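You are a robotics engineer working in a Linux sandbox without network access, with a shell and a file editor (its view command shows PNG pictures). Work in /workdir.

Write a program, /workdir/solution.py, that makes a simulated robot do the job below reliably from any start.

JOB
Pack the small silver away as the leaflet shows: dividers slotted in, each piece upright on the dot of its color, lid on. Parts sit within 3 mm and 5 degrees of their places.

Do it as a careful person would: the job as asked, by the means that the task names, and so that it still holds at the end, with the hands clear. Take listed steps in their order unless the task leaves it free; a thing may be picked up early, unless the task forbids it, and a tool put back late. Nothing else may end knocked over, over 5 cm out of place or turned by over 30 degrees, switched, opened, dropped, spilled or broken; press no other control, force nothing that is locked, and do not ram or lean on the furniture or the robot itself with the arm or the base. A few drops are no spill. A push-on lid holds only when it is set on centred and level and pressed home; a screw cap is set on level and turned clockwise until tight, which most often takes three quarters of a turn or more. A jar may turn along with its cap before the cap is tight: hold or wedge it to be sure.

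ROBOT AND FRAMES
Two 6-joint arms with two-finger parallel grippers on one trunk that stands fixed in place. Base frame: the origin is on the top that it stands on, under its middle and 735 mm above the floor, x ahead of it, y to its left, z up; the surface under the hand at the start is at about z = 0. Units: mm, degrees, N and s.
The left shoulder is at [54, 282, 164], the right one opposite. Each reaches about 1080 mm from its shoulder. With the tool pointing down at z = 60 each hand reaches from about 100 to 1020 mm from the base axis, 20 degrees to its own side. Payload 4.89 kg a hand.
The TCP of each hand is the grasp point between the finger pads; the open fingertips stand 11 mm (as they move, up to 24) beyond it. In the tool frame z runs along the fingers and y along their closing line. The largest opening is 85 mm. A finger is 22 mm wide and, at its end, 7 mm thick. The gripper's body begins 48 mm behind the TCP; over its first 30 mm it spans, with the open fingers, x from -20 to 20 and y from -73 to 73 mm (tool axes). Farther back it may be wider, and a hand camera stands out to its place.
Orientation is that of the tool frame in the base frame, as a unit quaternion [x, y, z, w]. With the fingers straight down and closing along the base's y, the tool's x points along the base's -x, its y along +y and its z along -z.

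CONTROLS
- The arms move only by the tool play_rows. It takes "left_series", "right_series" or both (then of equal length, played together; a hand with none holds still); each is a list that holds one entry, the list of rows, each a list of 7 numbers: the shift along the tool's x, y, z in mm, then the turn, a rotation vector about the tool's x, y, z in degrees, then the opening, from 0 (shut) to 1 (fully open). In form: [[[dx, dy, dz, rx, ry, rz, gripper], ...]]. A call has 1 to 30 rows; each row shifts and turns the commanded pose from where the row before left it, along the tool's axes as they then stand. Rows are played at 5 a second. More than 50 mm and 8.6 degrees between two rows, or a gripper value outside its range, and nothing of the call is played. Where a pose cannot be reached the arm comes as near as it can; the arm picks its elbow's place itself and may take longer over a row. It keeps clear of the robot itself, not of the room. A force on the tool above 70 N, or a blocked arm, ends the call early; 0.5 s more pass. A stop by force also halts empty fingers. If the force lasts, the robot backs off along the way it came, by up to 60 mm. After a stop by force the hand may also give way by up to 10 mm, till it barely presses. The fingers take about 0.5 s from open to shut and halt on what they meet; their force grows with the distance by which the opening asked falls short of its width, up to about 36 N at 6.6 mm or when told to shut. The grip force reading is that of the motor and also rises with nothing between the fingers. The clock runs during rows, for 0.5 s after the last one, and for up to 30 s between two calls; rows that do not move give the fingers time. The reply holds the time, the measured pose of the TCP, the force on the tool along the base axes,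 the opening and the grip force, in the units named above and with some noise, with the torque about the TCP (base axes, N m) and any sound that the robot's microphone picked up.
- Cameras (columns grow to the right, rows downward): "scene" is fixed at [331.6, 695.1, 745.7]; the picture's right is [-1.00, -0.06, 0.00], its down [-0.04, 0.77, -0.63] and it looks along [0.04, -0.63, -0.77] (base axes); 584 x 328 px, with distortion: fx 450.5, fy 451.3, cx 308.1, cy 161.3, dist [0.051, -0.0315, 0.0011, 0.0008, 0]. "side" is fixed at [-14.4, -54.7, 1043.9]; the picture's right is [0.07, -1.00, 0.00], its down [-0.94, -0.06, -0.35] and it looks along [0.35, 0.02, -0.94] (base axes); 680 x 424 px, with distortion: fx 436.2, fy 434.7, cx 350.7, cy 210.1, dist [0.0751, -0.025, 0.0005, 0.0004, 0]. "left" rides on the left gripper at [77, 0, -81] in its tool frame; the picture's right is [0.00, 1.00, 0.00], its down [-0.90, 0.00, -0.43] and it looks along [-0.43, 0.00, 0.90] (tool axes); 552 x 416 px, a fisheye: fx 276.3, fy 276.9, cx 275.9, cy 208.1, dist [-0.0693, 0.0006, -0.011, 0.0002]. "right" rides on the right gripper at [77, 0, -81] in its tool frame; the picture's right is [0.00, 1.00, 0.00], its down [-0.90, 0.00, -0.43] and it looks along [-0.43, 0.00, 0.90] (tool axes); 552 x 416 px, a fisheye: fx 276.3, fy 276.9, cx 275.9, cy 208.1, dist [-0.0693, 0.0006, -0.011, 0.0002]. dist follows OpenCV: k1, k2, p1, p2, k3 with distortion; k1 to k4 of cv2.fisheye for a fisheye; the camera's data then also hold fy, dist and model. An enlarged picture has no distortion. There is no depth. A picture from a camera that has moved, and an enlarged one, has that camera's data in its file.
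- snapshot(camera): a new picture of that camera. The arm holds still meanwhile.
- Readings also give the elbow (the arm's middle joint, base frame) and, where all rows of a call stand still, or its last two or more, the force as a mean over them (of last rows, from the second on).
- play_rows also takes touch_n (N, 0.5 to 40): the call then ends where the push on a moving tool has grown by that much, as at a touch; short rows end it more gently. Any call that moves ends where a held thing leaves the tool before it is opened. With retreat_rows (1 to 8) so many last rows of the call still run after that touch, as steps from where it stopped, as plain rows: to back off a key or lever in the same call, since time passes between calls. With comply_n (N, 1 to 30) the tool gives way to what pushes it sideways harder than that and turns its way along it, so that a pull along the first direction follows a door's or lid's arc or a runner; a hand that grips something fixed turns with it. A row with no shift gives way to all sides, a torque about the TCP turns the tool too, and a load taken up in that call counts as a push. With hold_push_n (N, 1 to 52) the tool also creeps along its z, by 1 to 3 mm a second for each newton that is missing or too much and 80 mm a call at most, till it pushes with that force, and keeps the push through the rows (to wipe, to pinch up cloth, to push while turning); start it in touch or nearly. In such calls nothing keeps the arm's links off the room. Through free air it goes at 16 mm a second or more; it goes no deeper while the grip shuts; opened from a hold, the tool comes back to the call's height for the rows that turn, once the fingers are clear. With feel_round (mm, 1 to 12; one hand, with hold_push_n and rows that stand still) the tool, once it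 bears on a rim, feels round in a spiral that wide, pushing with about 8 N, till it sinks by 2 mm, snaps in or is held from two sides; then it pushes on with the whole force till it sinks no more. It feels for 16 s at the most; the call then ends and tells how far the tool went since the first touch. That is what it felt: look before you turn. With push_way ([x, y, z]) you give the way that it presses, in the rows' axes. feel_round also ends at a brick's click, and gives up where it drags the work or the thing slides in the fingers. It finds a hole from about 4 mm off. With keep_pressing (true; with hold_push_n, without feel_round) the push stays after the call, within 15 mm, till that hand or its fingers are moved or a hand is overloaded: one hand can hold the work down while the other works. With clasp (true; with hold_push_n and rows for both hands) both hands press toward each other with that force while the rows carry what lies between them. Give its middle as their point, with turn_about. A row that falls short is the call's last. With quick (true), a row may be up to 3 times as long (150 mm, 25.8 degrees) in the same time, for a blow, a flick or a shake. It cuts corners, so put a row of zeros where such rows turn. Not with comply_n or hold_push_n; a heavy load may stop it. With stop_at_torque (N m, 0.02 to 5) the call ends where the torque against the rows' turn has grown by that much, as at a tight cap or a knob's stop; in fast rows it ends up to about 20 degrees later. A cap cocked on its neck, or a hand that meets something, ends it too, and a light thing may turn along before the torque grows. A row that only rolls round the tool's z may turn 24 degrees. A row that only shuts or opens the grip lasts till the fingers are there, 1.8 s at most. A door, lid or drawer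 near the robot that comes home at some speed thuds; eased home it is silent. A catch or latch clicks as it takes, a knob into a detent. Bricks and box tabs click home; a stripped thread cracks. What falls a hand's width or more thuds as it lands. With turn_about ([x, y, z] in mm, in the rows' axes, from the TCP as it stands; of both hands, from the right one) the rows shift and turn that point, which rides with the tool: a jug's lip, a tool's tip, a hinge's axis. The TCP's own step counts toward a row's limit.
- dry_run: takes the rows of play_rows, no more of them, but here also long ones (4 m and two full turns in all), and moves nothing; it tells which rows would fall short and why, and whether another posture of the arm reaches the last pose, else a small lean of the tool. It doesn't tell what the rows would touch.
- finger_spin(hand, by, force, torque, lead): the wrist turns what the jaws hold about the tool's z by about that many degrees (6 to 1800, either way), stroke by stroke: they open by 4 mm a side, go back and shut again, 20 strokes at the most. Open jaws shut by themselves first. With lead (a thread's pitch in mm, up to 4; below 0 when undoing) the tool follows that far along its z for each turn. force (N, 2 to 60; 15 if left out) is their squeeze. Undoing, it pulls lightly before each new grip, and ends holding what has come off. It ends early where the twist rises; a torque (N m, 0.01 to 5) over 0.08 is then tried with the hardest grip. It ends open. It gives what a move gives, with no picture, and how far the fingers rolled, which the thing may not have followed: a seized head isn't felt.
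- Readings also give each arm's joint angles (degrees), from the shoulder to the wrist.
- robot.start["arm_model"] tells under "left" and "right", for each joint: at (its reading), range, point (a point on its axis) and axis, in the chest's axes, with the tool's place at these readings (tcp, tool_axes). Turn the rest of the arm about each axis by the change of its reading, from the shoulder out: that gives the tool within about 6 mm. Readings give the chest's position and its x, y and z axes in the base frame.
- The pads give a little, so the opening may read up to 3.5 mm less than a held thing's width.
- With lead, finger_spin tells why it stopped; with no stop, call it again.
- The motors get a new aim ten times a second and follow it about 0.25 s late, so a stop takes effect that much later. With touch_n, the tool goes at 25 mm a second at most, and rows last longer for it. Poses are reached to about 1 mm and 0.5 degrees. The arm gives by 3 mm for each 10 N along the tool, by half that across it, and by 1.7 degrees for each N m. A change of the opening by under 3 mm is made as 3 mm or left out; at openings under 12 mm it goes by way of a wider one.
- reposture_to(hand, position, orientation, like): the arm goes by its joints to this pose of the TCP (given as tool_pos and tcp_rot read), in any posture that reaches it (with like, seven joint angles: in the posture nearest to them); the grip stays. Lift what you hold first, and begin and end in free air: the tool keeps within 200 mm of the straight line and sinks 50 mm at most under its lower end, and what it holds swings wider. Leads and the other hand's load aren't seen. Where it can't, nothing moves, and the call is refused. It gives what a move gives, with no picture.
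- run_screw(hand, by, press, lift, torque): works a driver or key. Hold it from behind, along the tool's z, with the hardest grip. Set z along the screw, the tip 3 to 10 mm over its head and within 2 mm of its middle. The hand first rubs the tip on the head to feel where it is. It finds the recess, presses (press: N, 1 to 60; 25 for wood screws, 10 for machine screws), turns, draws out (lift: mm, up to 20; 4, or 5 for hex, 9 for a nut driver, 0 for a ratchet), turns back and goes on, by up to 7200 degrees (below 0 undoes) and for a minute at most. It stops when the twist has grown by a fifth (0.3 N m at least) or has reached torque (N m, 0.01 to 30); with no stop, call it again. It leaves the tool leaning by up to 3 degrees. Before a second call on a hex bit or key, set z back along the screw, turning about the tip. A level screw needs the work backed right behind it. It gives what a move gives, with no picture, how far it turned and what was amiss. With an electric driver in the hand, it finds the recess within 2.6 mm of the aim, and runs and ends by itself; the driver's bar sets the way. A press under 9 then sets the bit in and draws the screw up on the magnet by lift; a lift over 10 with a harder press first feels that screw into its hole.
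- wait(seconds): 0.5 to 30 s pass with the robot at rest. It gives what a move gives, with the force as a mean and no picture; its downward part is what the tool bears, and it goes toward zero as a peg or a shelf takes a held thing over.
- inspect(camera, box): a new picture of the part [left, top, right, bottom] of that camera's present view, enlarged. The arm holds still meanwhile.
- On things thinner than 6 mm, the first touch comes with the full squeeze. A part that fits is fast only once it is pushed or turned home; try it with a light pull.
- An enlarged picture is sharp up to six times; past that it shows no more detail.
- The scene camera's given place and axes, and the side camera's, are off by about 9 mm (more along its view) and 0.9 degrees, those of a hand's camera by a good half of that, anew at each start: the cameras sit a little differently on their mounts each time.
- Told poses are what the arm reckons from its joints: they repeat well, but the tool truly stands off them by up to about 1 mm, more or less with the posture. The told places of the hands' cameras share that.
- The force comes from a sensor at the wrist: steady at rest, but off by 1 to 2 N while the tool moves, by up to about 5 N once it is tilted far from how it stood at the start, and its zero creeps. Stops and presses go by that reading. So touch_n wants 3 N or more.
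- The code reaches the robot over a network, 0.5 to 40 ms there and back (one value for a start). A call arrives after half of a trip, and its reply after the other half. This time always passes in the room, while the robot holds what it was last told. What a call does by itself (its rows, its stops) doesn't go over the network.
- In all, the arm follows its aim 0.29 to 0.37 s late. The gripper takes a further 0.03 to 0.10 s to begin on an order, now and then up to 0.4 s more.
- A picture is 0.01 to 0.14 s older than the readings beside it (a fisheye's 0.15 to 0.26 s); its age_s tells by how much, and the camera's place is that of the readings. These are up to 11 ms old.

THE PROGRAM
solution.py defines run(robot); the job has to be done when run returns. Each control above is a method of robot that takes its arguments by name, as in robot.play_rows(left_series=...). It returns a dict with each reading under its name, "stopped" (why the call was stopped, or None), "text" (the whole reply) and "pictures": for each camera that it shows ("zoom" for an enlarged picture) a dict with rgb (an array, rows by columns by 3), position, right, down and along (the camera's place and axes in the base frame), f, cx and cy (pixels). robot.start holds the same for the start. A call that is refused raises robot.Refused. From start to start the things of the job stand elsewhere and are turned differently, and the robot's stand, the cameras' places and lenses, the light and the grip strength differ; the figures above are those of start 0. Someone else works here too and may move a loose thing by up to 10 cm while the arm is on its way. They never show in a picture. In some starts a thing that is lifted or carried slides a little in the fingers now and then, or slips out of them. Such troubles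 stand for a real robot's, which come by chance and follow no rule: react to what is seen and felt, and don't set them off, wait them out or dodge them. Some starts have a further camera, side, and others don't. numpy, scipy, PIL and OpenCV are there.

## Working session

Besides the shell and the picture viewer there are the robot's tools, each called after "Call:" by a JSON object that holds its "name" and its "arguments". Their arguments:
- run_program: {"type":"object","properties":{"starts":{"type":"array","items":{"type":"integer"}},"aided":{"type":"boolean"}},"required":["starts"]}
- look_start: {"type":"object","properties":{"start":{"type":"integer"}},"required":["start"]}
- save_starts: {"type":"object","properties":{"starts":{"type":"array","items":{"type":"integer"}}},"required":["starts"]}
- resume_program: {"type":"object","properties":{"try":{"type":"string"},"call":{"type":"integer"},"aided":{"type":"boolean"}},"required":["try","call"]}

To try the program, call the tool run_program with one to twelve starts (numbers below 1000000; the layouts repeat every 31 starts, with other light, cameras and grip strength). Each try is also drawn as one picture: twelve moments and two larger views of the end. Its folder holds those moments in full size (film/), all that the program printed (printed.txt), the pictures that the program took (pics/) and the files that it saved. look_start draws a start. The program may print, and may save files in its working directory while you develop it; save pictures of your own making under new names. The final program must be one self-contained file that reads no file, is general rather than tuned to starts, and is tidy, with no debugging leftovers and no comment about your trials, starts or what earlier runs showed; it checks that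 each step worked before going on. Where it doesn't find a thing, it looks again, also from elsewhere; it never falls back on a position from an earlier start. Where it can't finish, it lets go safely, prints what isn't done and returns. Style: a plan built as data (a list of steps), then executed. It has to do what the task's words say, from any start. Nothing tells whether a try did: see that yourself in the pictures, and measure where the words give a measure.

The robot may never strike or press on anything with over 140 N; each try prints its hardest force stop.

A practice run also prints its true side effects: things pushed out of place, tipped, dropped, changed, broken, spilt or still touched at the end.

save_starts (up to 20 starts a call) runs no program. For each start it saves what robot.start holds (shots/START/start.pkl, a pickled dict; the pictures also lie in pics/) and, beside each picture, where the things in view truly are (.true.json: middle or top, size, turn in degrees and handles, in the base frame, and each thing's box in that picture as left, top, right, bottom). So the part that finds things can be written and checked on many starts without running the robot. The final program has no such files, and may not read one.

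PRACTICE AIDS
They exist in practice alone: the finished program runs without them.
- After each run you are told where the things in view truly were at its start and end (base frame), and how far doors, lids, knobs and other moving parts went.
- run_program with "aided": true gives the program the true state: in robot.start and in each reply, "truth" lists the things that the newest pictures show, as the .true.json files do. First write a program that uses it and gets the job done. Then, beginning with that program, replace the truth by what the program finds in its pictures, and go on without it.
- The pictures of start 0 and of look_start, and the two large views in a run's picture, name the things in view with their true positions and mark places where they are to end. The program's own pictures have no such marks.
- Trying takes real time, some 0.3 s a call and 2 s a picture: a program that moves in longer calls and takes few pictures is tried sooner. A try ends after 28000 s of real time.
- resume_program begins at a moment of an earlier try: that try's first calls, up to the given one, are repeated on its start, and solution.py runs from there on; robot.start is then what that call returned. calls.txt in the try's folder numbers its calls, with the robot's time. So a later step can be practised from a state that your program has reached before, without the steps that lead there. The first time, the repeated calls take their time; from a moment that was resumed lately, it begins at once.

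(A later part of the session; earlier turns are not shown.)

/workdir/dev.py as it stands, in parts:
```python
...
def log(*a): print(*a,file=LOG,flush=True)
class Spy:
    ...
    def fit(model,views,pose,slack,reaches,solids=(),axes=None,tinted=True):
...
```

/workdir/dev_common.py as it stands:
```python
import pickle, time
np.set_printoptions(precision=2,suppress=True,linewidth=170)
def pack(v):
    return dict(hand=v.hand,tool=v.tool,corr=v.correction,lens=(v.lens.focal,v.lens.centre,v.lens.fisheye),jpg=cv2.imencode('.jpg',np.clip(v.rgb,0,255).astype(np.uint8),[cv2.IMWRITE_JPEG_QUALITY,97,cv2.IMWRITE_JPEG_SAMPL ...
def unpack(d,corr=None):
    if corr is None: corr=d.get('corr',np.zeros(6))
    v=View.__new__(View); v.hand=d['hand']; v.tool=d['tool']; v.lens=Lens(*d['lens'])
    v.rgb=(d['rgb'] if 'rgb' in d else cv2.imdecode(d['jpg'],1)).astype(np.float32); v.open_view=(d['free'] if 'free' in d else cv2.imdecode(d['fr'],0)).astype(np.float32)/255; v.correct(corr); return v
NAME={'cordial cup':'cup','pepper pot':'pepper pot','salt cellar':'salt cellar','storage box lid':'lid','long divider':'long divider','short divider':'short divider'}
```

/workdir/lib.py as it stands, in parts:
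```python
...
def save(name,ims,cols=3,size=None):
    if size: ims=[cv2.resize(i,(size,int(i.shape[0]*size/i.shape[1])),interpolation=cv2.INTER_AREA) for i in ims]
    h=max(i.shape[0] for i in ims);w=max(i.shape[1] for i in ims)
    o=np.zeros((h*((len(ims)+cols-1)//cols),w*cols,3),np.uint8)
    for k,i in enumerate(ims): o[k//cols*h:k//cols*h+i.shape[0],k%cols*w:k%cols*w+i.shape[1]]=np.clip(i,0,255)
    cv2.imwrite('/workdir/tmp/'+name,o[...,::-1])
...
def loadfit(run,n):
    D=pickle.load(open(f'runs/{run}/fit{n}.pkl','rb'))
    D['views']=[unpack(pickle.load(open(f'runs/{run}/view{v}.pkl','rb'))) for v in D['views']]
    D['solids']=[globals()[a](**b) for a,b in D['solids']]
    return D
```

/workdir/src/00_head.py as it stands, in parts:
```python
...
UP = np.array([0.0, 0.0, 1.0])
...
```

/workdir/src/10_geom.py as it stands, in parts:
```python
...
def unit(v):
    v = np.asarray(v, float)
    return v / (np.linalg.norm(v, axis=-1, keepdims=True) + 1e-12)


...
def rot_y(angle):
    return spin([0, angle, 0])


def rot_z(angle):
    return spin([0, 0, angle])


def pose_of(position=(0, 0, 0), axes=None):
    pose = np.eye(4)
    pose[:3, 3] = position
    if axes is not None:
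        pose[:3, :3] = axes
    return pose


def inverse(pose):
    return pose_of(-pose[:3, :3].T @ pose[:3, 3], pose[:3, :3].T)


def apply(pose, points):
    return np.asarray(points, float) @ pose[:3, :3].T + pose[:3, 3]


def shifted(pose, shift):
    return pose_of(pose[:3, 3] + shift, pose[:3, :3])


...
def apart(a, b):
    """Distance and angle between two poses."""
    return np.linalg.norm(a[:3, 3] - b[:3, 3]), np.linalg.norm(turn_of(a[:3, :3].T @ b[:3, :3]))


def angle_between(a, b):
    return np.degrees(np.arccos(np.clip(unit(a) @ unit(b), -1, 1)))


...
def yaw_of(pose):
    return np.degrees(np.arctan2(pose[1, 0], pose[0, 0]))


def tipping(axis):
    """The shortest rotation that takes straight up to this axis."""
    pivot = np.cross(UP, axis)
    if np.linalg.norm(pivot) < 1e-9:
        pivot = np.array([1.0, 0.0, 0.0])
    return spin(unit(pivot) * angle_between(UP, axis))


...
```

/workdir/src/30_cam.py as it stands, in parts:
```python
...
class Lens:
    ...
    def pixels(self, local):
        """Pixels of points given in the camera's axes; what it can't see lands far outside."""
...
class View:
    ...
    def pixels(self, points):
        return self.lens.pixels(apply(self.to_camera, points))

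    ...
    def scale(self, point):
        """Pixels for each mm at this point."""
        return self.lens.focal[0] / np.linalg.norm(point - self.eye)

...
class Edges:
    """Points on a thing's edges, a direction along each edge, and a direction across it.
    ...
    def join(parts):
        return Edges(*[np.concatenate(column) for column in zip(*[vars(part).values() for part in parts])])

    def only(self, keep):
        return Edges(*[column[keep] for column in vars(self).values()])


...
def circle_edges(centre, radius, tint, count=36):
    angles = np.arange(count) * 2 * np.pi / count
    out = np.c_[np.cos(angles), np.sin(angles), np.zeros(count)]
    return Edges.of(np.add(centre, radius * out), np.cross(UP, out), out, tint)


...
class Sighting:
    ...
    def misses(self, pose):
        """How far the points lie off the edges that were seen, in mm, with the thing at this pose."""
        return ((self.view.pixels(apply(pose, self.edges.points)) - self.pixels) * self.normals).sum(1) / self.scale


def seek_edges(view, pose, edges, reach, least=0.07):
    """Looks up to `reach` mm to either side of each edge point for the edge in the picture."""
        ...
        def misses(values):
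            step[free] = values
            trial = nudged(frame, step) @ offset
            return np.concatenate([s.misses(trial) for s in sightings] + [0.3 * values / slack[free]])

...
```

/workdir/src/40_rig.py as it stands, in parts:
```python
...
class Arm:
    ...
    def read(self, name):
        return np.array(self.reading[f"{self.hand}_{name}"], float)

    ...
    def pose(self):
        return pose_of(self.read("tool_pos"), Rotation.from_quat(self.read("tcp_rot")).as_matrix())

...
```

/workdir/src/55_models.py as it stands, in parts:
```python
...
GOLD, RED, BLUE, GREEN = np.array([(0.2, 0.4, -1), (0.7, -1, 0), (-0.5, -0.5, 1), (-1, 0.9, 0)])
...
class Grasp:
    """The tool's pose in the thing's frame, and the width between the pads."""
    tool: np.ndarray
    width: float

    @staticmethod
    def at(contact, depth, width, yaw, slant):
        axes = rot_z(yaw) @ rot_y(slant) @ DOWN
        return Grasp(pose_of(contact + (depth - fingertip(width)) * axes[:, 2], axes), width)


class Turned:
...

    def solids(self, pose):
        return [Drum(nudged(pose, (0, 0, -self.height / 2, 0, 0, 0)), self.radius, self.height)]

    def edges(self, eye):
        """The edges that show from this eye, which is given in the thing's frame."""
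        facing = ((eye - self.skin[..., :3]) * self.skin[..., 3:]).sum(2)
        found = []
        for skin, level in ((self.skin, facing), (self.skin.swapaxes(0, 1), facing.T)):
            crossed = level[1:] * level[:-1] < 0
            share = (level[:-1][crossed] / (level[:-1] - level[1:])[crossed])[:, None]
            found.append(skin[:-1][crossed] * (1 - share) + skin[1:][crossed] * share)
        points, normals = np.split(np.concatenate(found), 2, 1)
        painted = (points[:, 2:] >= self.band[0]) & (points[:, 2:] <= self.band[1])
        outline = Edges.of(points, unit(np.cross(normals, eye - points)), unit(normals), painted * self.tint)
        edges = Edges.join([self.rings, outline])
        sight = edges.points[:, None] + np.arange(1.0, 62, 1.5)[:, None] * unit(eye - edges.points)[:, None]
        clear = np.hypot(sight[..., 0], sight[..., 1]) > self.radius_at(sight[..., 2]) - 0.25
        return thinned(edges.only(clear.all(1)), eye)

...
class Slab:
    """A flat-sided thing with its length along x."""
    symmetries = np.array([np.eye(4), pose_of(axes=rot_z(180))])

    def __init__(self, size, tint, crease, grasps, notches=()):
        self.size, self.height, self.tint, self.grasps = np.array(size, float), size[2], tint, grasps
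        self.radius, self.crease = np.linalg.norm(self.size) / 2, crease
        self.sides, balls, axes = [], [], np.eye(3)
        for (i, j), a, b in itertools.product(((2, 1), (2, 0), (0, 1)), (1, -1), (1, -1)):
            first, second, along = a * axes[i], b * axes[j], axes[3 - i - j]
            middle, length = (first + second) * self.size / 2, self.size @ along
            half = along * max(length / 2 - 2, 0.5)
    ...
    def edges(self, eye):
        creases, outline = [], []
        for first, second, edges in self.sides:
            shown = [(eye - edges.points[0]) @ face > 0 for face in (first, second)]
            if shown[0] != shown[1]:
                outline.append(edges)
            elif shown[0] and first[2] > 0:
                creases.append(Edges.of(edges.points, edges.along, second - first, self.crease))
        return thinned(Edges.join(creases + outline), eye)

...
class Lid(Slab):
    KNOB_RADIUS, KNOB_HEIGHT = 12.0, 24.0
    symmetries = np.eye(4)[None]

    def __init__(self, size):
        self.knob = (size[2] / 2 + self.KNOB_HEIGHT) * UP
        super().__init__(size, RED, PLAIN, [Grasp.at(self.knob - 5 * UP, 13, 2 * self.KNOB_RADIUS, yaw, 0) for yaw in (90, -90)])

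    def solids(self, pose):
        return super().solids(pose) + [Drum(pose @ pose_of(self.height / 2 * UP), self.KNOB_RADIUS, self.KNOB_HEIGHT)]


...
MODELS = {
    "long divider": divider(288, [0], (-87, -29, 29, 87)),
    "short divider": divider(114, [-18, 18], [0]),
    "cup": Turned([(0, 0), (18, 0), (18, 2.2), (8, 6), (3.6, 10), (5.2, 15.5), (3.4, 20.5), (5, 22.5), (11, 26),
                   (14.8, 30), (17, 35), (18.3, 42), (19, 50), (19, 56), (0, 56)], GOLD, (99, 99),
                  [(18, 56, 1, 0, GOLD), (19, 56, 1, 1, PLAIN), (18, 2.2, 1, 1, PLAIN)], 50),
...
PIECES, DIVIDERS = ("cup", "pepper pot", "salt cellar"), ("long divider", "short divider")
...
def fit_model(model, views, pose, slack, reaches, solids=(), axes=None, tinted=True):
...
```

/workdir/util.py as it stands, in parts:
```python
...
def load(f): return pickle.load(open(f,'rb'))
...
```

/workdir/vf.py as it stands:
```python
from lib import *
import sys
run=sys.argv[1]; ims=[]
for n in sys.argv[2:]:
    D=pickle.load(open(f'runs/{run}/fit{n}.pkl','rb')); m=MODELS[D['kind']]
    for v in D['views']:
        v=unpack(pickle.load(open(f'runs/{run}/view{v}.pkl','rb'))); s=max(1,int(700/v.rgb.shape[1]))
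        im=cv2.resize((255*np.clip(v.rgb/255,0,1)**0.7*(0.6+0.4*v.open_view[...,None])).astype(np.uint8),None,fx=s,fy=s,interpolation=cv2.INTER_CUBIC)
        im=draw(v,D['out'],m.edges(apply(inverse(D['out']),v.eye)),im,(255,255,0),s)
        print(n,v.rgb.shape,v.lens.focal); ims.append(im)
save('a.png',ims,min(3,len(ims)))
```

```bash
cd /workdir && grep -hE "(measure|confirm) (long|short)" runs/018_start*/log.txt runs/016_start3/log.txt | grep -v "at=\[23" | sed -E 's/.* (measure|confirm) (long|short) divider sh=([0-9.]+) .*yaw=([-0-9.]+) err=(\[[^]]*\]).*/\1 \2 \3 \4 \5/' | paste - - - | head -30; python3 vf.py 018_start29 8 9
```

```text
measure long 0.84 179.9 [ 0.  -0.7  0.7]	confirm long 0.99 179.9 [ 0.2 -0.4  0.7]	confirm long 0.96 179.9 [ 0.2 -0.3  0.7]
measure short 0.84 179.9 [ 0.2 -0.5  1.3]	confirm short 1.00 179.9 [ 0.1 -0.6  1.3]	confirm short 0.94 179.8 [ 0.1 -0.3  1.3]
measure short 0.84 179.9 [ 0.1 -0.6  0.5]	confirm short 0.97 179.9 [ 0.  -0.6  0.5]	confirm short 0.98 179.9 [ 0.  -0.4  0.5]
measure short 0.89 179.9 [ 0.3 -0.6  0.9]	confirm short 1.00 179.9 [ 0.3 -0.2  0.9]	confirm short 1.00 179.9 [ 0.1 -0.1  0.9]
measure short 0.88 179.9 [ 0.3 -0.6  0.8]	confirm short 1.00 179.9 [ 0.1 -0.4  0.8]	confirm short 1.00 179.9 [ 0.1 -0.1  0.8]
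measure long 0.72 179.9 [ 0.4 -0.7  0.6]	confirm long 0.94 179.9 [ 0.8 -0.6  0.6]	confirm long 0.93 179.9 [ 0.8 -0.6  0.6]
measure short 0.84 179.9 [ 0.4 -0.3 -0.1]	confirm short 0.95 179.9 [ 0.2 -0.3 -0.1]	confirm short 0.98 179.9 [ 0.  -0.2 -0.1]
measure short 0.83 179.9 [ 0.2 -0.4 -0.1]	confirm short 0.96 179.9 [ 0.2 -0.5 -0.1]	confirm short 0.98 179.9 [-0.1 -0.3 -0.1]
measure short 0.85 179.9 [ 0.4 -0.3 -0.6]	confirm short 0.97 179.9 [ 0.1 -0.1 -0.6]	confirm short 1.00 179.8 [-0.  -0.2 -0.6]
measure short 0.83 179.9 [ 0.5 -0.4 -0.1]	confirm short 0.96 179.9 [ 0.2 -0.2 -0.1]	confirm short 0.98 179.9 [ 0.2 -0.3 -0.1]
measure long 0.81 179.9 [-0.2 -0.1  0.4]	confirm long 0.92 -0.1 [-1.6  0.1  0.4]	confirm long 0.81 -0.1 [-1.6 -0.   0.4]
measure long 0.73 0.1 [-0.6 -0.2  0.2]	confirm long 0.87 0.0 [-0.5 -0.3  0.2]	confirm long 0.96 0.0 [-0.5  0.1  0.2]
confirm short 0.99 -0.0 [ 0.1  0.1 -0.3]	measure short 0.80 180.0 [-0.1  0.1 -0.1]	confirm short 1.00 -0.1 [ 0.1 -0.  -0.1]
confirm short 0.87 -0.1 [ 0.1  0.1 -0.1]	measure short 0.86 180.0 [ 0.  -0.2 -0.3]	confirm short 0.99 -0.1 [ 0.1  0.2 -0.3]
measure short 0.83 179.9 [-0.1  0.2  0.2]	confirm short 0.97 -0.1 [-0.2  0.2  0.2]	confirm short 0.87 -0.0 [-0.4  0.1  0.2]
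measure long 0.86 -180.0 [ 0.  -0.2  0.2]	confirm long 1.00 180.0 [-0.3 -0.3  0.2]	confirm long 1.00 179.9 [-0.3 -0.5  0.2]
confirm short 0.99 180.0 [-0.  -0.2  0.8]	measure short 0.84 180.0 [ 0.1 -0.   0. ]	confirm short 1.00 179.9 [ 0.2 -0.1  0. ]
confirm short 1.00 179.9 [-0.3 -0.6  0. ]	measure short 0.86 180.0 [ 0.1 -0.1  0.3]	measure short 0.85 180.0 [ 0.1 -0.1  0.3]
confirm short 1.00 180.0 [-0.2 -0.1  0.3]	confirm short 0.97 180.0 [-0.2 -0.5  0.3]	measure short 0.69 180.0 [4.  0.2 0.2]
measure short 0.62 -180.0 [4.6 0.3 0.4]	measure short 0.93 180.0 [5.1 0.8 3.6]	measure short 0.66 180.0 [5.4 0.4 0. ]
measure short 0.68 -179.9 [5.  0.3 0.3]		
8 (552, 552, 3) [346.5 346.5]
9 (552, 552, 3) [294.4 294.4]
```

View /workdir/tmp/a.png

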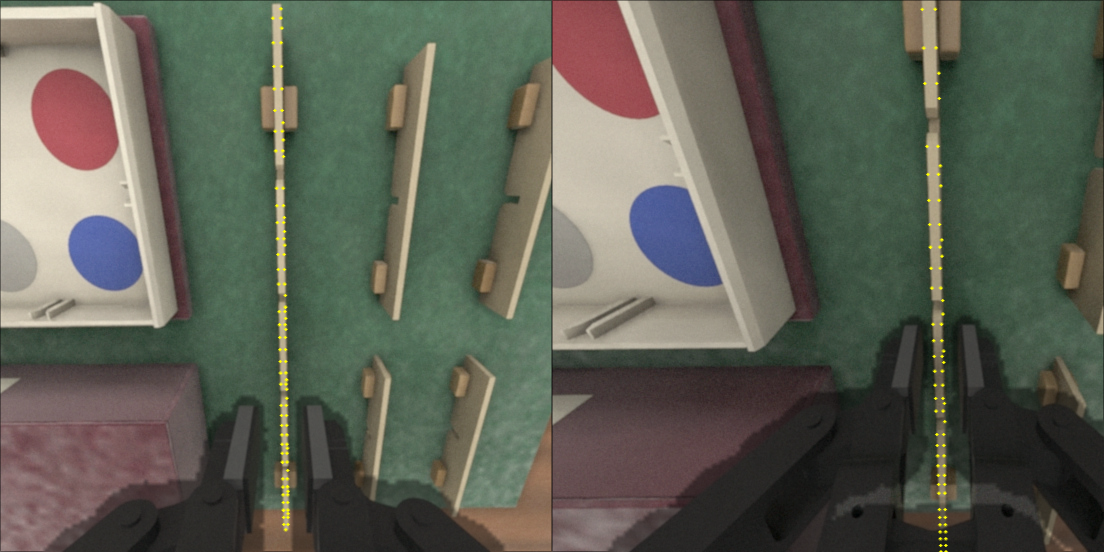

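```bash
cd /workdir && python3 vf.py 018_start0 68 70 72 73 >/dev/null && python3 -c "
import cv2;i=cv2.imread('tmp/a.png');cv2.imwrite('tmp/a.png',cv2.resize(i,None,fx=.75,fy=.75,interpolation=cv2.INTER_AREA))"; sed -n '1,/candidates.* cup/p' runs/018_start6/log.txt | cut -c1-240
```

```text
== find the box and the things c0 0s
 stock1 c110 14 ['lid', 'long divider', 'short divider', 'salt cellar', 'pepper pot', 'cup']
 candidates c110 4.8s lid [408. -50.  40.]0!
 candidates c110 5.2s long divider [314. 158.  23.]0! [174. -56.  23.]0! [308. 218.  23.]0? [322. 278.  23.]0? [174.  28.  23.]0? [386. 158.  23.]0? [222. 158.  23.]0? [384. 278.  23.]0?
 candidates c110 2.8s short divider [240. 278.  23.]0! [390. 278.  23.]0! [240. 218.  23.]0! [390. 218.  23.]0! [ 176. -148.   23.]0! [406. 158.  23.]0! [176.  40.  23.]0? [228. 158.  23.]0?
 candidates c110 3.3s salt cellar [  66.  -168.    23.5]0! [ 434.  -276.    31.5]0! [ 196. -166.   40.]90?
 candidates c110 4.4s pepper pot [ 436.   -470.     32.33]17! [ 408.   -372.     40.33]17? [200.  60.  39.]90? [ 326. -348.   36.]0? [  -6. -226.   28.]0? [ 102.   -100.     32.33]17? [ 272.   -172.     52.33]17? [ 366.   -260.     40.33]17
  fit1 c116 measure pepper pot sh=0.17 at=[ 413.  -368.2   43. ] moved=[ 1.  -0.2  2.7] 4.3deg tilt=19.6 yaw=179.9 err=[-22.  101.8  11. ] ttilt=17 tyaw=103.0
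  fit2 c116 measure pepper pot sh=0.35 at=[ 407.  -370.1   36. ] moved=[ 1.   1.9 -0. ] 6.1deg tilt=173.9 yaw=179.9 err=[-28.   99.9   4. ] ttilt=17 tyaw=103.0
  fit3 c122 measure pepper pot sh=0.15 at=[210.3  59.7  52.3] moved=[ 0.3  1.7 -0.1] 3.8deg tilt=18.7 yaw=135.0 err=[215.3 285.7  24.3] ttilt=0 tyaw=-98.0
  fit4 c122 measure pepper pot sh=0.17 at=[205.1  63.9  54.9] moved=[-0.9 -0.1  1.1] 0.4deg tilt=32.2 yaw=-40.0 err=[210.1 289.9  26.9] ttilt=0 tyaw=-98.0
  fit5 c128 measure pepper pot sh=0.20 at=[ 323.5 -350.7   42.6] moved=[ 1.5 -0.7  2.3] 3.0deg tilt=14.7 yaw=90.0 err=[-111.5  119.3   10.6] ttilt=17 tyaw=103.0
  fit6 c128 measure pepper pot sh=0.51 at=[ 323.7 -347.8   37. ] moved=[-0.3 -1.8  1. ] 4.5deg tilt=175.5 yaw=180.0 err=[-111.3  122.2    5. ] ttilt=17 tyaw=103.0
 candidates c128 15.1s cup [ 270. -254.   36.]0! [ 406. -370.   36.]0! [ 370. -256.   36.]0! [ 210. -484.   19.]90? [104. -98.  28.]0? [104. -98.  28.]0? [270.  74.  39.]90? [198.  58.  39.]90?
```

View /workdir/tmp/a.png

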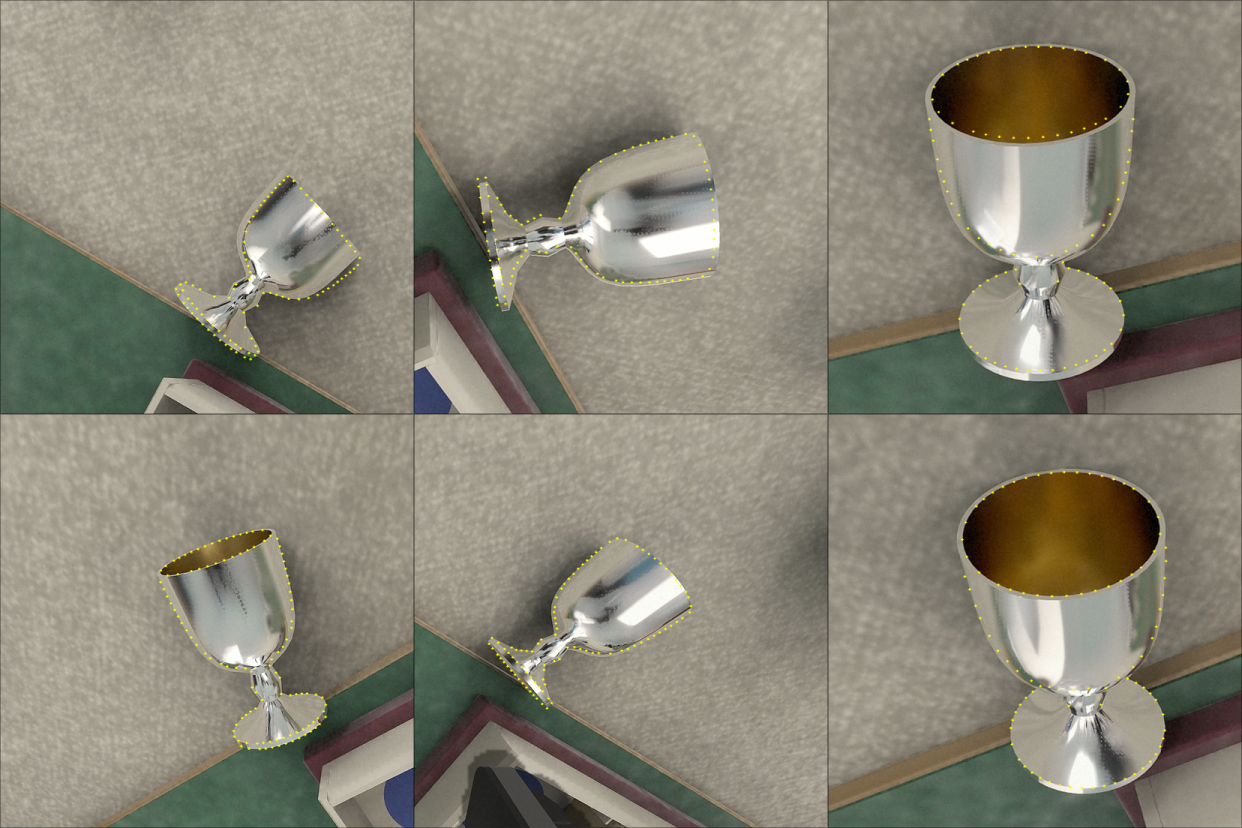

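```bash
cd /workdir && cat > t9.py <<'E'
# in-hand views: null-hypothesis share
from lib import *
import re,collections
cases=[]
for run in ['016_start3','018_start0','018_start12','018_start29']:
    prev=None
    for l in open(f'runs/{run}/log.txt'):
        m=re.match(r'  fit(\d+) c(\d+) (\w+) ',l)
        if not m: continue
        if m[3]=='check_hold' and prev=='confirm': cases.append((run,int(m[1])))
        prev=m[3]
out=[]
for run,n in cases:
    D=loadfit(run,n)
    if D['kind'] in DIVIDERS: continue
    out.append(D|dict(name=(run,n)))
    m=MODELS[D['kind']]
    p,sh=fit_model(m,D['views'],D['pose'],(1,.3,1,.5,1.5,.5),(1.4,1,0.8),axes=D['axes'])
    t=D['truth']; c=np.array(t['centre'])-(12*UP if D['kind']=='lid' else 0)
    print(run[4:],n,D['kind'][:4],f"null {sh:.2f} mv {np.round(D['axes'].T@(p[:3,3]-D['pose'][:3,3]),1)} {apart(p,D['pose'])[1]:.1f} | old {D['share']:.2f} {apart(D['out'],D['pose'])[0]:.1f} {apart(D['out'],D['pose'])[1]:.1f} | dr err {np.round(D['pose'][:3,3]-c,1)} tt {t['tilt']} sl {angle_between(D['pose'][:3,2],-D['axes'][:,2]):.0f}")
pickle.dump([(D['name']) for D in out],open('tmp/hold_cases.pkl','wb'))
E
python3 t9.py
```

```text
start3 40 cup null 0.81 mv [ 1.6  0.2 -1.4] 0.8 | old 0.81 2.2 0.8 | dr err [-0.   0.3  0. ] tt 1 sl 0
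start3 47 cup null 0.78 mv [ 0.4  0.4 -0.2] 0.4 | old 0.76 0.6 0.4 | dr err [-0.1  0.2  0.3] tt 0 sl 0
start3 54 cup null 0.76 mv [ 0.6  0.6 -0.4] 0.4 | old 0.70 2.7 1.0 | dr err [ 0.3  0.2 -0.3] tt 0 sl 15
start3 59 cup null 0.72 mv [ 1.3  0.5 -0.7] 0.8 | old 0.71 1.6 0.8 | dr err [ 0.6 -1.4  0.7] tt 1 sl 30
start3 66 cup null 0.71 mv [ 0.1  0.4 -0.1] 0.2 | old 0.76 0.7 0.4 | dr err [0.3 0.  0.2] tt 0 sl 0
start3 73 cup null 0.70 mv [ 0.8  0.6 -0.1] 0.7 | old 0.72 1.0 0.8 | dr err [ 0.9  0.3 -0.2] tt 0 sl 0
start3 80 cup null 0.96 mv [-0.2  0.6  0.7] 0.1 | old 0.96 0.9 0.2 | dr err [ 0.7 -0.   0.4] tt 0 sl 30
start3 87 pepp null 0.86 mv [0.1 0.5 0.1] 0.3 | old 0.93 2.1 0.1 | dr err [-0.2 -0.2  0.4] tt 0 sl 15
start3 94 pepp null 0.73 mv [-0.2  0.4 -0.3] 1.2 | old 0.70 0.5 1.1 | dr err [-0.2 -0.4 -0. ] tt 0 sl 0
start3 101 salt null 0.75 mv [-0.5  0.5  1. ] 3.4 | old 0.75 1.3 3.4 | dr err [0.6 1.1 0.2] tt 0 sl 15
start3 107 salt null 0.84 mv [-0.4  0.6  0.3] 0.2 | old 0.83 1.6 0.9 | dr err [-0.3 -0.5  0.4] tt 1 sl 15
start0 37 cup null 0.86 mv [ 1.4 -0.  -1.2] 0.5 | old 0.81 1.8 0.5 | dr err [-0.2 -0.8  0.2] tt 0 sl 1
start0 44 cup null 0.80 mv [ 0.4  0.  -0.6] 0.2 | old 0.80 0.8 0.2 | dr err [ 0.2 -0.5  0.5] tt 1 sl 0
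start0 51 cup null 0.75 mv [ 1.7  0.1 -0.2] 0.7 | old 0.78 1.7 0.8 | dr err [-0.5  0.7  1.5] tt 0 sl 0
start0 58 cup null 0.79 mv [-0.6 -0.1 -0.2] 0.4 | old 0.82 0.6 0.4 | dr err [ 0.1 -0.9  0.9] tt 0 sl 0
start0 65 cup null 0.83 mv [-0.1  0.   0.5] 0.0 | old 0.83 0.6 0.0 | dr err [ 0.  -0.2  0.9] tt 0 sl 30
start0 75 cup null 0.93 mv [-0.4 -0.2  0.5] 0.3 | old 0.89 0.7 0.3 | dr err [0.5 0.5 1.4] tt 1 sl 60
start0 82 pepp null 0.73 mv [-0.3  0.  -0.1] 1.2 | old 0.75 0.4 1.2 | dr err [ 0.4 -1.   0.3] tt 0 sl 15
start0 89 pepp null 0.95 mv [ 0.4  0.1 -0.7] 0.3 | old 0.90 0.9 0.4 | dr err [ 0.2 -0.8  0.4] tt 0 sl 15
start0 96 salt null 0.83 mv [ 0.5 -0.1  0.6] 3.0 | old 0.83 0.8 3.1 | dr err [1.6 1.  0.1] tt 0 sl 15
start0 101 salt null 0.60 mv [ 0.2 -0.1  0. ] 0.3 | old 0.80 0.8 3.3 | dr err [0.9 0.7 0.1] tt 0 sl 15
start0 108 salt null 0.91 mv [ 0.1 -0.   0.2] 0.1 | old 0.86 3.2 7.9 | dr err [ 0.9 -0.4  0.4] tt 0 sl 15
start0 115 salt null 0.93 mv [-0.3 -0.  -0.2] 0.4 | old 0.86 3.5 8.4 | dr err [0.5 0.1 0. ] tt 1 sl 15
start0 122 salt null 0.94 mv [-0.2  0.   0.4] 0.2 | old 0.83 2.9 8.1 | dr err [ 0.3 -0.1  1.1] tt 0 sl 15
start0 129 salt null 0.91 mv [-0.1 -0.1  0.3] 0.1 | old 0.90 3.0 8.0 | dr err [-0.1  0.5  0.9] tt 0 sl 15
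start0 136 salt null 0.90 mv [ 0.  -0.1  0.4] 0.1 | old 0.83 2.9 7.8 | dr err [0.3 0.1 0.4] tt 0 sl 15
start0 143 salt null 0.89 mv [ 0.  -0.   0.8] 0.0 | old 0.85 2.6 7.9 | dr err [1.1 0.5 0.6] tt 0 sl 15
start0 150 salt null 0.88 mv [-0.2 -0.   0.4] 0.3 | old 0.86 3.2 7.8 | dr err [0.7 0.3 0.4] tt 0 sl 15
start0 158 salt null 0.93 mv [ 0.8 -0.1  0.4] 0.2 | old 0.91 0.9 0.2 | dr err [ 0.8  0.9 -0.2] tt 0 sl 15
start0 189 lid null 0.67 mv [0. 0. 0.] 0.2 | old 0.59 2.1 1.2 | dr err [-0.8 -0.6  0.3] tt 0 sl 0
start12 37 cup null 0.66 mv [0.4 0.2 0. ] 0.8 | old 0.81 1.5 0.4 | dr err [ 0.6  0.4 -0.1] tt 0 sl 0
start12 44 cup null 0.74 mv [ 0.5  0.3 -0.1] 0.8 | old 0.79 1.5 0.4 | dr err [0.5 0.2 0.6] tt 0 sl 0
start12 51 cup null 0.70 mv [-0.1 -0.   0.5] 0.8 | old 0.71 0.5 0.8 | dr err [ 0.2 -0.6  0.4] tt 0 sl 30
start12 57 cup null 1.00 mv [-0.3  0.1  0.1] 0.1 | old 1.00 0.4 0.3 | dr err [-0.2  0.  -0.5] tt 1 sl 45
start12 63 cup null 0.75 mv [-0.3 -0.3  0.1] 0.8 | old 0.72 0.5 0.8 | dr err [ 0.3  0.7 -0.4] tt 90 sl 105
start12 67 cup null 1.00 mv [ 0.1 -0.   0.3] 0.3 | old 1.00 0.4 0.1 | dr err [ 0.7  0.6 -1.5] tt 0 sl 45
start12 74 cup null 0.61 mv [-0.1 -0.1  0.9] 0.4 | old 0.62 1.0 0.4 | dr err [-0.1  0.4  0.4] tt 90 sl 105
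start12 78 cup null 0.63 mv [0.1 0.  0.4] 0.5 | old 0.81 3.0 2.3 | dr err [ 0.3 -0.1  0.5] tt 0 sl 30
start12 85 pepp null 0.74 mv [-0.4  0.3 -0.1] 1.4 | old 0.71 0.5 1.4 | dr err [ 0.6 -0.6  0.6] tt 0 sl 15
start12 92 pepp null 0.83 mv [ 0.4  0.3 -0.7] 0.4 | old 0.83 1.0 0.5 | dr err [ 0.9 -0.2 -0.2] tt 0 sl 15
start12 99 salt null 0.53 mv [-0.   0.1  0.3] 0.3 | old 0.73 1.0 3.6 | dr err [0.3 0.3 0. ] tt 0 sl 15
start12 106 salt null 0.85 mv [-0.2  0.2  0.4] 0.3 | old 0.81 0.3 0.7 | dr err [ 0.7 -0.1  0.4] tt 0 sl 15
start12 152 lid null 0.69 mv [ 2.4 -0.  -0. ] 0.3 | old 0.73 2.7 2.4 | dr err [-2.9 -0.1  0.4] tt 1 sl 0
start29 41 cup null 0.81 mv [-0.3  0.   0.7] 0.6 | old 0.81 0.8 0.7 | dr err [ 0.1 -0.4  0.6] tt 0 sl 0
start29 48 cup null 0.75 mv [-0.1  0.3  0.6] 0.5 | old 0.79 0.7 0.5 | dr err [-0.4  0.2 -0.2] tt 0 sl 0
start29 55 cup null 0.79 mv [ 0.5  0.1 -0. ] 0.9 | old 0.81 0.5 0.9 | dr err [-0.1  0.1  0.3] tt 1 sl 0
start29 62 cup null 0.93 mv [-0.2  0.2  0.4] 0.1 | old 0.93 0.6 0.3 | dr err [ 0.4 -0.4 -0.6] tt 0 sl 30
start29 69 cup null 0.78 mv [-0.1  0.1  0.5] 0.5 | old 0.76 0.6 0.6 | dr err [0.  0.2 0.7] tt 0 sl 0
start29 75 cup null 0.41 mv [ 0.8  1.4 -2.7] 0.6 | old 0.76 3.7 7.3 | dr err [-3.5  1.4  0.7] tt 7 sl 45
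start29 96 cup null 0.97 mv [0.2 0.2 1. ] 0.5 | old 0.93 1.0 0.7 | dr err [ 0.7  1.1 -0.4] tt 0 sl 30
start29 103 pepp null 0.81 mv [ 0.3  0.2 -0.2] 0.5 | old 0.81 2.8 0.5 | dr err [-0.5  0.6 -0.1] tt 0 sl 15
start29 109 pepp null 0.71 mv [ 0.3  0.2 -0.5] 2.3 | old 0.67 4.7 0.7 | dr err [-0.5  0.1 -0.3] tt 90 sl 90
start29 114 pepp null 0.66 mv [-1.  -0.   1.6] 0.3 | old 0.64 3.8 3.1 | dr err [-0.7  0.9  0.9] tt 4 sl 45
start29 121 salt null 0.71 mv [0.7 0.  0.6] 3.6 | old 0.70 0.9 3.6 | dr err [1.3 1.4 0.1] tt 1 sl 15
start29 128 salt null 0.80 mv [-0.1  0.3  0.7] 0.7 | old 0.80 0.8 0.6 | dr err [-0.2 -0.5  0.8] tt 1 sl 15
start29 159 lid null 0.53 mv [-0.  0. -0.] 0.6 | old 0.56 0.2 0.7 | dr err [-0.5 -0.5  0. ] tt 1 sl 0
```

```bash
cd /workdir && cat > t10.py <<'E'
from lib import *
ims=[]
for run,n in [('018_start12',152),('018_start0',189),('018_start29',159),('018_start12',134)]:
    D=loadfit(run,n); v=D['views'][0]; m=MODELS['lid']
    k=apply(D['out'],m.knob-10*UP); c=v.pixels(k[None])[0]; r=int(30*v.scale(k))
    x0,y0=int(c[0])-r,int(c[1])-r
    s=400/(2*r)
    im=cv2.resize((255*np.clip(v.rgb[y0:y0+2*r,x0:x0+2*r]/255,0,1)**0.8).astype(np.uint8),(400,400),interpolation=cv2.INTER_CUBIC)
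    for z in (0,-24):
        for p in v.pixels(apply(D['out'],circle_edges(m.knob+z*UP,12,GOLD).points)):
            cv2.circle(im,tuple(int(a) for a in (((p-(x0,y0))+.5)*s-.5)*16),20,(0,255,255),-1,cv2.LINE_AA,4)
    ims.append(im)
save('a.png',ims,4)
E
python3 t10.py
```

```text
(no output)
```

View /workdir/tmp/a.png

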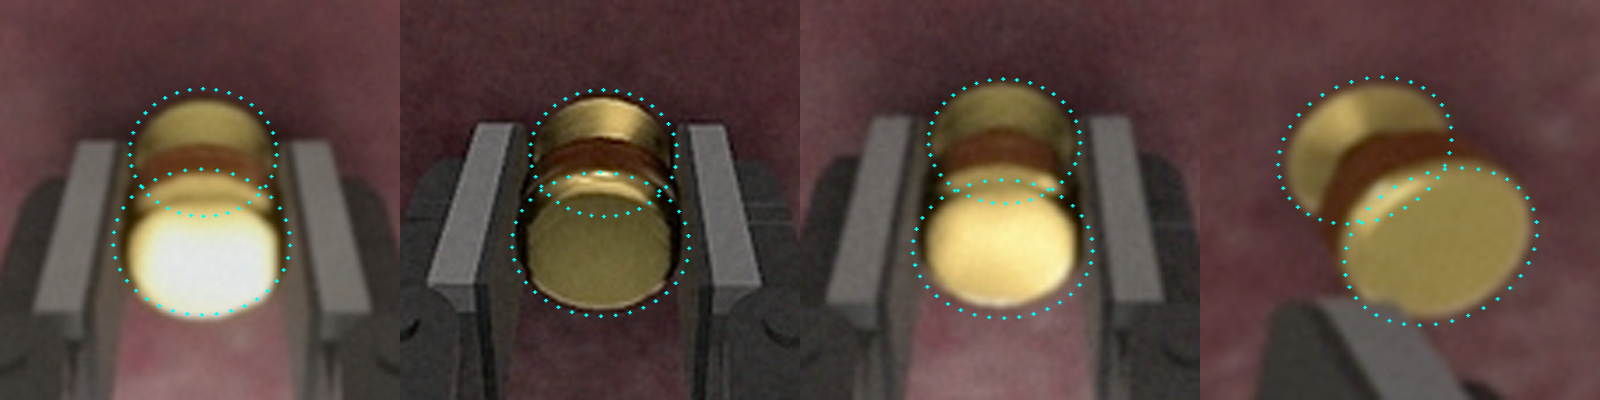

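```bash
cd /workdir && python3 - <<'E'
p='src/55_models.py'; s=open(p).read()
s=s.replace('''    """The tool's pose in the thing's frame, and the width between the pads."""
    tool: np.ndarray
    width: float
''','''    """The tool's pose and the point between the pads in the thing's frame, and the thing's width there."""
    tool: np.ndarray
    contact: np.ndarray
    width: float
''')
s=s.replace("axes[:, 2], axes), width)","axes[:, 2], axes), contact, width)")
s=s.replace('''    """A flat-sided thing with its length along x."""
    symmetries = np.array([np.eye(4), pose_of(axes=rot_z(180))])
''','''    """A flat-sided thing with its length along x. A face seen more flatly than `glare` gives no clear edges."""
    symmetries = np.array([np.eye(4), pose_of(axes=rot_z(180))])
    glare = -1
''')
s=s.replace('''            shown = [(eye - edges.points[0]) @ face > 0 for face in (first, second)]
            if shown[0] != shown[1]:
''','''            facing = np.array([first, second]) @ unit(eye - edges.points.mean(0))
            shown = facing > 0
            if ((facing > -0.01) & (facing < self.glare)).any():
                continue
            if shown[0] != shown[1]:
''')
s=s.replace('''    symmetries = np.eye(4)[None]

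''','''    symmetries = np.eye(4)[None]
    glare = 0.13

''')
s=s.replace('''    def solids(self, pose):
        return super().solids(pose) + [Drum''','''    def edges(self, eye):
        top, foot = (circle_edges(self.knob - drop * UP, 11, GOLD, 90) for drop in (0.5, self.KNOB_HEIGHT - 0.5))
        return Edges.join([super().edges(eye), top.only(top.out @ unit(eye * (1, 1, 0)) < -0.3),
                           foot.only(foot.out @ unit(eye * (1, 1, 0)) > 0.3)])

    def solids(self, pose):
        return super().solids(pose) + [Drum''')
open(p,'w').write(s)
E
cat > t10.py <<'E'
from lib import *
import re
m=MODELS['lid']
for run in ['017_start3','018_start0','018_start12','018_start29']:
    k=0
    for l in open(f'runs/{run}/log.txt'):
        q=re.match(r'  fit(\d+) c(\d+) (measure|confirm) lid',l)
        if not q: continue
        k+=1
        if k>6 and q[3]=='confirm': continue
        D=loadfit(run,int(q[1])); c=np.array(D['truth']['centre'])-12*UP
        start=pose_of(c+(1,1,0),rot_z(-90.3 if abs(yaw_of(D['pose'])+90)<30 else 90.3))
        if q[3]=='measure': p,sh=fit_model(m,D['views'],start,(5,5,2,1,1,3),(6,3,1.5,1),D['solids'])
        else: p,sh=fit_model(m,D['views'],start,(3,3,0,0,0,2),(4,2,1.2,.8),D['solids'],np.eye(3))
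        r=[]
        for v in D['views']:
            e=m.edges(apply(inverse(p),v.eye)); kn=np.abs(e.points[:,:2]).max(1)<13
            for top in (1,0):
                s=seek_edges(v,p,e.only(kn&((e.points[:,2]>45)==top)),2); r.append(np.median(s.misses(p)) if len(s.pixels) else np.nan)
        print(run[4:],q[1],q[3],f'{sh:.2f}',np.round(p[:3,3]-c,1),f'{yaw_of(p):.2f} tilt {angle_between(p[:3,2],UP):.1f}| old {D["share"]:.2f}',np.round(D['out'][:3,3]-c,1),np.round(r,1))
E
python3 t10.py
```

```text
start3 26 measure 0.68 [0.1 0.2 0.3] -90.04 tilt 0.2| old 0.73 [-0.1  0.2  0.3] [-0.7 -0.7 -1.4 -0.6]
start3 27 confirm 0.83 [-0.8  0.3  0. ] -90.11 tilt 0.0| old 0.52 [-1.5  0.4  0.3] [-0.1 -0. ]
start3 28 confirm 0.41 [-0.5 -0.1  0. ] -90.65 tilt 0.0| old 0.45 [ 0.3 -0.2  0.3] [0.  0.2]
start3 44 measure 0.75 [ 0.5 -0.1  0.5] -90.00 tilt 0.1| old 0.84 [0.7 0.  0.6] [ 0.2 -0.3  0.6  0. ]
start0 186 measure 0.53 [ 0.5 -0.2  0.9] -90.07 tilt 0.2| old 0.70 [ 0.5 -0.8  1. ] [ 1.2 -1.1  0.9  0.1]
start0 187 confirm 0.71 [-1.  -0.5  0. ] -90.73 tilt 0.0| old 0.69 [-0.5 -0.7  1. ] [-0. -0.]
start0 188 confirm 0.51 [-0.3 -0.4  0. ] -91.75 tilt 0.0| old 0.50 [-0.8 -0.6  1. ] [0.1 0.1]
start0 204 measure 0.62 [-0.2 -0.7  0.9] -89.98 tilt 0.2| old 0.77 [-0.1 -0.7  1. ] [-0.1 -0.6  1.5 -0.4]
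start12 134 measure 0.54 [ 0.2 -0.7 -0.2] -90.14 tilt 0.5| old 0.59 [ 0.2 -0.4 -0.1] [ 0.7 -0.5 -2.4 -0.6]
start12 135 confirm 0.81 [-1.  -0.3  0. ] -90.24 tilt 0.0| old 0.67 [-1.7 -0.7 -0.1] [-0.1 -0.3]
start12 136 confirm 0.47 [-1.2  0.3  0. ] -90.70 tilt 0.0| old 0.26 [-2.3 -1.6 -0.1] [0.  0.3]
start12 137 measure 0.66 [ 0.1 -0.   0.1] -90.06 tilt 0.4| old 0.69 [-0.1 -0.1  0. ] [ 0.9 -0.5 -0.  -0.5]
start12 138 confirm 0.74 [-0.9 -0.2  0. ] -90.16 tilt 0.0| old 0.60 [-1.8  0.2  0. ] [-0.  -0.1]
start12 139 confirm 0.50 [-1.  -0.1  0. ] -90.65 tilt 0.0| old 0.29 [-2.3  1.2  0. ] [0.  0.4]
start12 140 measure 0.67 [-0.7 -0.4  0.1] -90.19 tilt 0.1| old 0.72 [-0.7 -0.4  0.1] [ 0.3 -0.5  0.7 -1.3]
start12 143 measure 0.61 [ 0.2 -0.3 -0.4] -90.08 tilt 0.4| old 0.70 [ 0.1 -0.5 -0.3] [ 0.8 -1.2  nan -0.8]
start12 146 measure 0.50 [ 0.3  0.  -0.1] -90.15 tilt 0.4| old 0.65 [-0.1 -0.6 -0. ] [-0.9 -1.3 -0.  -0.3]
start12 149 measure 0.60 [-0.1 -0.7  0.1] -90.32 tilt 0.3| old 0.68 [-0.2 -0.3  0. ] [ 0.1 -0.8  0.  -1.1]
start12 154 measure 0.62 [-0.2 -0.5  0.2] -90.25 tilt 0.1| old 0.74 [-0.2 -0.5  0.2] [ 0.  -1.4  0.4 -0.1]
start29 156 measure 0.56 [-0.1  0.1  0.1] -89.99 tilt 0.3| old 0.74 [-0.1  0.1  0.1] [-0.8 -1.1  1.5 -0.9]
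start29 157 confirm 0.76 [0.4 0.1 0. ] -90.03 tilt 0.0| old 0.62 [0.3 0.4 0.1] [-0.1 -0.5]
start29 158 confirm 0.53 [ 0.9 -0.2  0. ] -90.56 tilt 0.0| old 0.65 [-0.2  1.   0.1] [0.4 0.1]
start29 167 measure 0.69 [-0.4  0.4  0.3] -90.10 tilt 0.1| old 0.73 [-0.4  0.7  0.3] [ 0.1 -0.6  0.6 -0.7]
```

```bash
cd /workdir && python3 - <<'E'
p='src/55_models.py'; s=open(p).read()
s=s.replace('''    """A flat-sided thing with its length along x. A face seen more flatly than `glare` gives no clear edges."""
    symmetries = np.array([np.eye(4), pose_of(axes=rot_z(180))])
    glare = -1
''','''    """A flat-sided thing with its length along x."""
    symmetries = np.array([np.eye(4), pose_of(axes=rot_z(180))])
''')
s=s.replace('''            facing = np.array([first, second]) @ unit(eye - edges.points.mean(0))
            shown = facing > 0
            if ((facing > -0.01) & (facing < self.glare)).any():
                continue
''','''            shown = [(eye - edges.points[0]) @ face > 0 for face in (first, second)]
''')
s=s.replace("    glare = 0.13\n","")
a=s.index("    def edges(self, eye):\n        top, foot"); b=s.index("    def solids(self, pose):\n        return super().solids")
s=s[:a]+s[b:]
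s=s.rstrip('\n')+'''


def fit_held(model, view, pose, pads):
    """Fits a thing that may have turned about the pads' closing line or sunk; `pads` is the tool's frame at the contact."""
    def fit(guess, reaches):
        return fit_model(model, [view], guess, (2, 0.3, 2, 0.5, 3, 0.5), reaches, axes=pads[:3, :3])

    _, steady = fit(pose, (1.2, 0.8))
    if steady > 0.85:
        return pose, steady
    fits = [fit(shifted(pads @ pose_of(axes=rot_y(turn)) @ inverse(pads) @ pose, -sink * UP), (2, 1.2, 0.8))
            for turn, sink in itertools.product((0, -8, 8, -16, 16, -25, 25), (0, 4, 8, 12))]
    slid, share = max(fits, key=lambda entry: entry[1] - apart(entry[0], pose)[1] / 250)
    return (slid, share) if share > steady + 0.15 else (pose, steady)


'''
open(p,'w').write(s)
E
cat > t9.py <<'E'
from lib import *
import time
rng=np.random.default_rng(0); res=[]
for run,n in pickle.load(open('tmp/hold_cases.pkl','rb')):
    if run=='018_start0' and n in (115,122,129,136,143,150): continue
    D=loadfit(run,n); m=MODELS[D['kind']]; v=D['views'][0]
    contact=m.grasps[0].contact; true=D['pose']
    pads=pose_of(apply(true,contact),D['axes'])
    row=f"{run[4:]} {n} {D['kind'][:4]}"
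    for turn,sink in [(0,0),(0,rng.uniform(2,9)),(rng.choice([-1,1])*rng.uniform(4,20),rng.uniform(0,4))]:
        pd=shifted(pads,sink*UP); guess=pd@pose_of(axes=rot_y(-turn))@inverse(pd)@shifted(true,sink*UP)
        t=time.time(); p,sh=fit_held(m,v,guess,pd)
        foot=(0,0,-m.height/2); e=apply(p,foot)-apply(true,foot)
        res.append((turn!=0,sink!=0,np.hypot(*e[:2]),abs(e[2]),angle_between(p[:3,2],true[:3,2]),time.time()-t))
        bad=res[-1][2]>2.5 or res[-1][3]>3 or res[-1][4]>4
        if bad: print(row,f"| {turn:.0f},{sink:.0f}: {sh:.2f} xy {res[-1][2]:.1f} z {e[2]:.1f} a {res[-1][4]:.1f}",'kept' if p is guess else '')
res=np.array(res)
for k in [(0,0),(0,1),(1,1)]:
    r=res[(res[:,0]==k[0])&(res[:,1]==k[1])]; print(k,len(r),np.round(np.median(r[:,2:],0),1),np.round(r[:,2:].max(0),1))
E
python3 t9.py
```

```text
start3 40 cup | 5,0: 0.78 xy 4.1 z 0.2 a 4.7 kept
start3 54 cup | 0,7: 0.80 xy 2.7 z 1.4 a 1.6 
start3 54 cup | 19,3: 0.79 xy 2.7 z 1.4 a 1.6 
start3 87 pepp | 0,5: 0.83 xy 0.0 z 4.7 a 0.0 kept
start0 58 cup | -8,4: 0.71 xy 6.8 z 4.0 a 7.8 kept
start0 65 cup | 9,1: 0.79 xy 8.1 z 1.3 a 9.4 kept
start0 82 pepp | 0,5: 0.67 xy 0.0 z 4.8 a 0.0 kept
start0 89 pepp | 0,6: 0.95 xy 0.0 z 6.1 a 0.0 kept
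start0 96 salt | -10,0: 0.73 xy 6.8 z 1.0 a 9.8 kept
start0 189 lid | 0,5: 0.61 xy 2.6 z -0.8 a 1.2 
start12 57 cup | -6,4: 1.00 xy 5.6 z 4.2 a 6.4 kept
start12 67 cup | 0,8: 0.93 xy 0.0 z 7.6 a 0.0 kept
start12 92 pepp | -5,3: 0.79 xy 3.8 z 3.5 a 5.1 kept
start12 106 salt | 0,6: 0.92 xy 3.9 z 2.6 a 8.2 
start12 106 salt | -8,1: 0.92 xy 3.9 z 2.6 a 8.2 
start12 152 lid | 0,8: 0.78 xy 0.0 z 8.2 a 0.0 kept
start29 48 cup | 0,6: 0.84 xy 1.0 z 9.5 a 15.5 
start29 75 cup | 0,0: 0.75 xy 7.3 z 0.1 a 7.3 
start29 75 cup | 0,8: 0.75 xy 7.3 z 0.1 a 7.3 
start29 75 cup | 17,0: 0.76 xy 7.3 z 0.1 a 7.3 
start29 103 pepp | 0,4: 0.87 xy 0.0 z 3.9 a 0.0 kept
start29 103 pepp | 19,1: 0.84 xy 0.2 z -3.0 a 0.6 
start29 128 salt | 0,8: 0.89 xy 4.4 z 1.6 a 8.5 
start29 159 lid | 0,4: 0.76 xy 10.4 z 5.4 a 9.1 
start29 159 lid | 7,4: 0.73 xy 10.0 z 4.2 a 6.9 kept
(0, 0) 50 [0.  0.  0.  0.7] [7.3 2.5 7.3 1.1]
(0, 1) 50 [0.7 0.7 0.4 0.7] [10.4  9.5 15.5  1.6]
(1, 1) 50 [0.9 0.7 0.8 0.7] [10.   4.2  9.8  1.1]
```

```bash
cd /workdir && python3 - <<'E'
p='src/55_models.py'; s=open(p).read()
a=s.index("def fit_held")
s=s[:a]+'''def fit_held(model, view, pose, pads):
    """Fits a thing that may have turned about the pads' closing line or sunk; `pads` is the tool's frame at the contact."""
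    def misgiving(fit):
        distance, angle = apart(fit[0], pose)
        return distance / 200 + angle / 150 - fit[1]

    near, steady = fit_model(model, [view], pose, (1, 1, 0, 0, 0, 0), (1.2, 0.8), axes=tipping(unit(view.eye - pose[:3, 3])))
    steady *= apart(near, pose)[0] < 1.3
    if steady > 0.85:
        return pose, steady
    guesses = [shifted(pads @ pose_of(axes=rot_y(turn)) @ inverse(pads) @ pose, -sink * UP)
               for turn in (0, -7, 7, -15, 15, -24, 24) for sink in (0, 3, 6, 10)]
    slid, share = min([fit_model(model, [view], guess, (2, 0.3, 2, 0.5, 3, 0.5), (2, 1.2, 0.8), axes=pads[:3, :3])
                       for guess in guesses], key=misgiving)
    return (slid, share) if share > steady + 0.2 else (pose, steady)


'''
open(p,'w').write(s)
E
python3 t9.py
```

```text
start3 54 cup | 0,7: 0.78 xy 2.6 z 1.4 a 1.6 
start3 54 cup | 19,3: 0.79 xy 2.7 z 1.4 a 1.6 
start3 59 cup | 18,0: 0.73 xy 3.3 z 0.4 a 2.1 
start0 65 cup | 9,1: 0.96 xy 13.2 z 1.6 a 14.7 
start0 89 pepp | 15,1: 0.80 xy 11.0 z 2.2 a 14.8 kept
start0 158 salt | 11,3: 0.91 xy 2.5 z 3.5 a 8.0 
start0 189 lid | 12,3: 0.62 xy 2.6 z -0.7 a 1.2 
start12 57 cup | -6,4: 1.00 xy 5.8 z -0.6 a 6.4 
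start12 99 salt | 0,2: 0.78 xy 0.8 z -0.5 a 4.0 
start12 152 lid | 0,8: 0.74 xy 0.1 z 5.2 a 2.5 
start29 75 cup | 0,0: 0.76 xy 7.3 z 0.1 a 7.3 
start29 75 cup | 0,8: 0.78 xy 7.3 z 0.1 a 7.3 
start29 75 cup | 17,0: 0.79 xy 7.3 z 0.1 a 7.3 
start29 103 pepp | 19,1: 0.87 xy 0.2 z -3.0 a 0.5 
start29 128 salt | 0,8: 0.87 xy 4.5 z 1.7 a 8.6 
start29 128 salt | -10,4: 0.89 xy 4.5 z 1.8 a 8.8 
start29 159 lid | 0,4: 0.55 xy 0.0 z 4.2 a 0.0 kept
start29 159 lid | 7,4: 0.74 xy 9.7 z 5.8 a 8.6 
(0, 0) 50 [0.  0.  0.  0.7] [7.3 2.5 7.3 1.4]
(0, 1) 50 [0.7 0.6 0.5 0.7] [7.3 5.2 8.6 1.3]
(1, 1) 50 [1.  0.7 0.9 0.7] [13.2  5.8 14.8  1.3]
```

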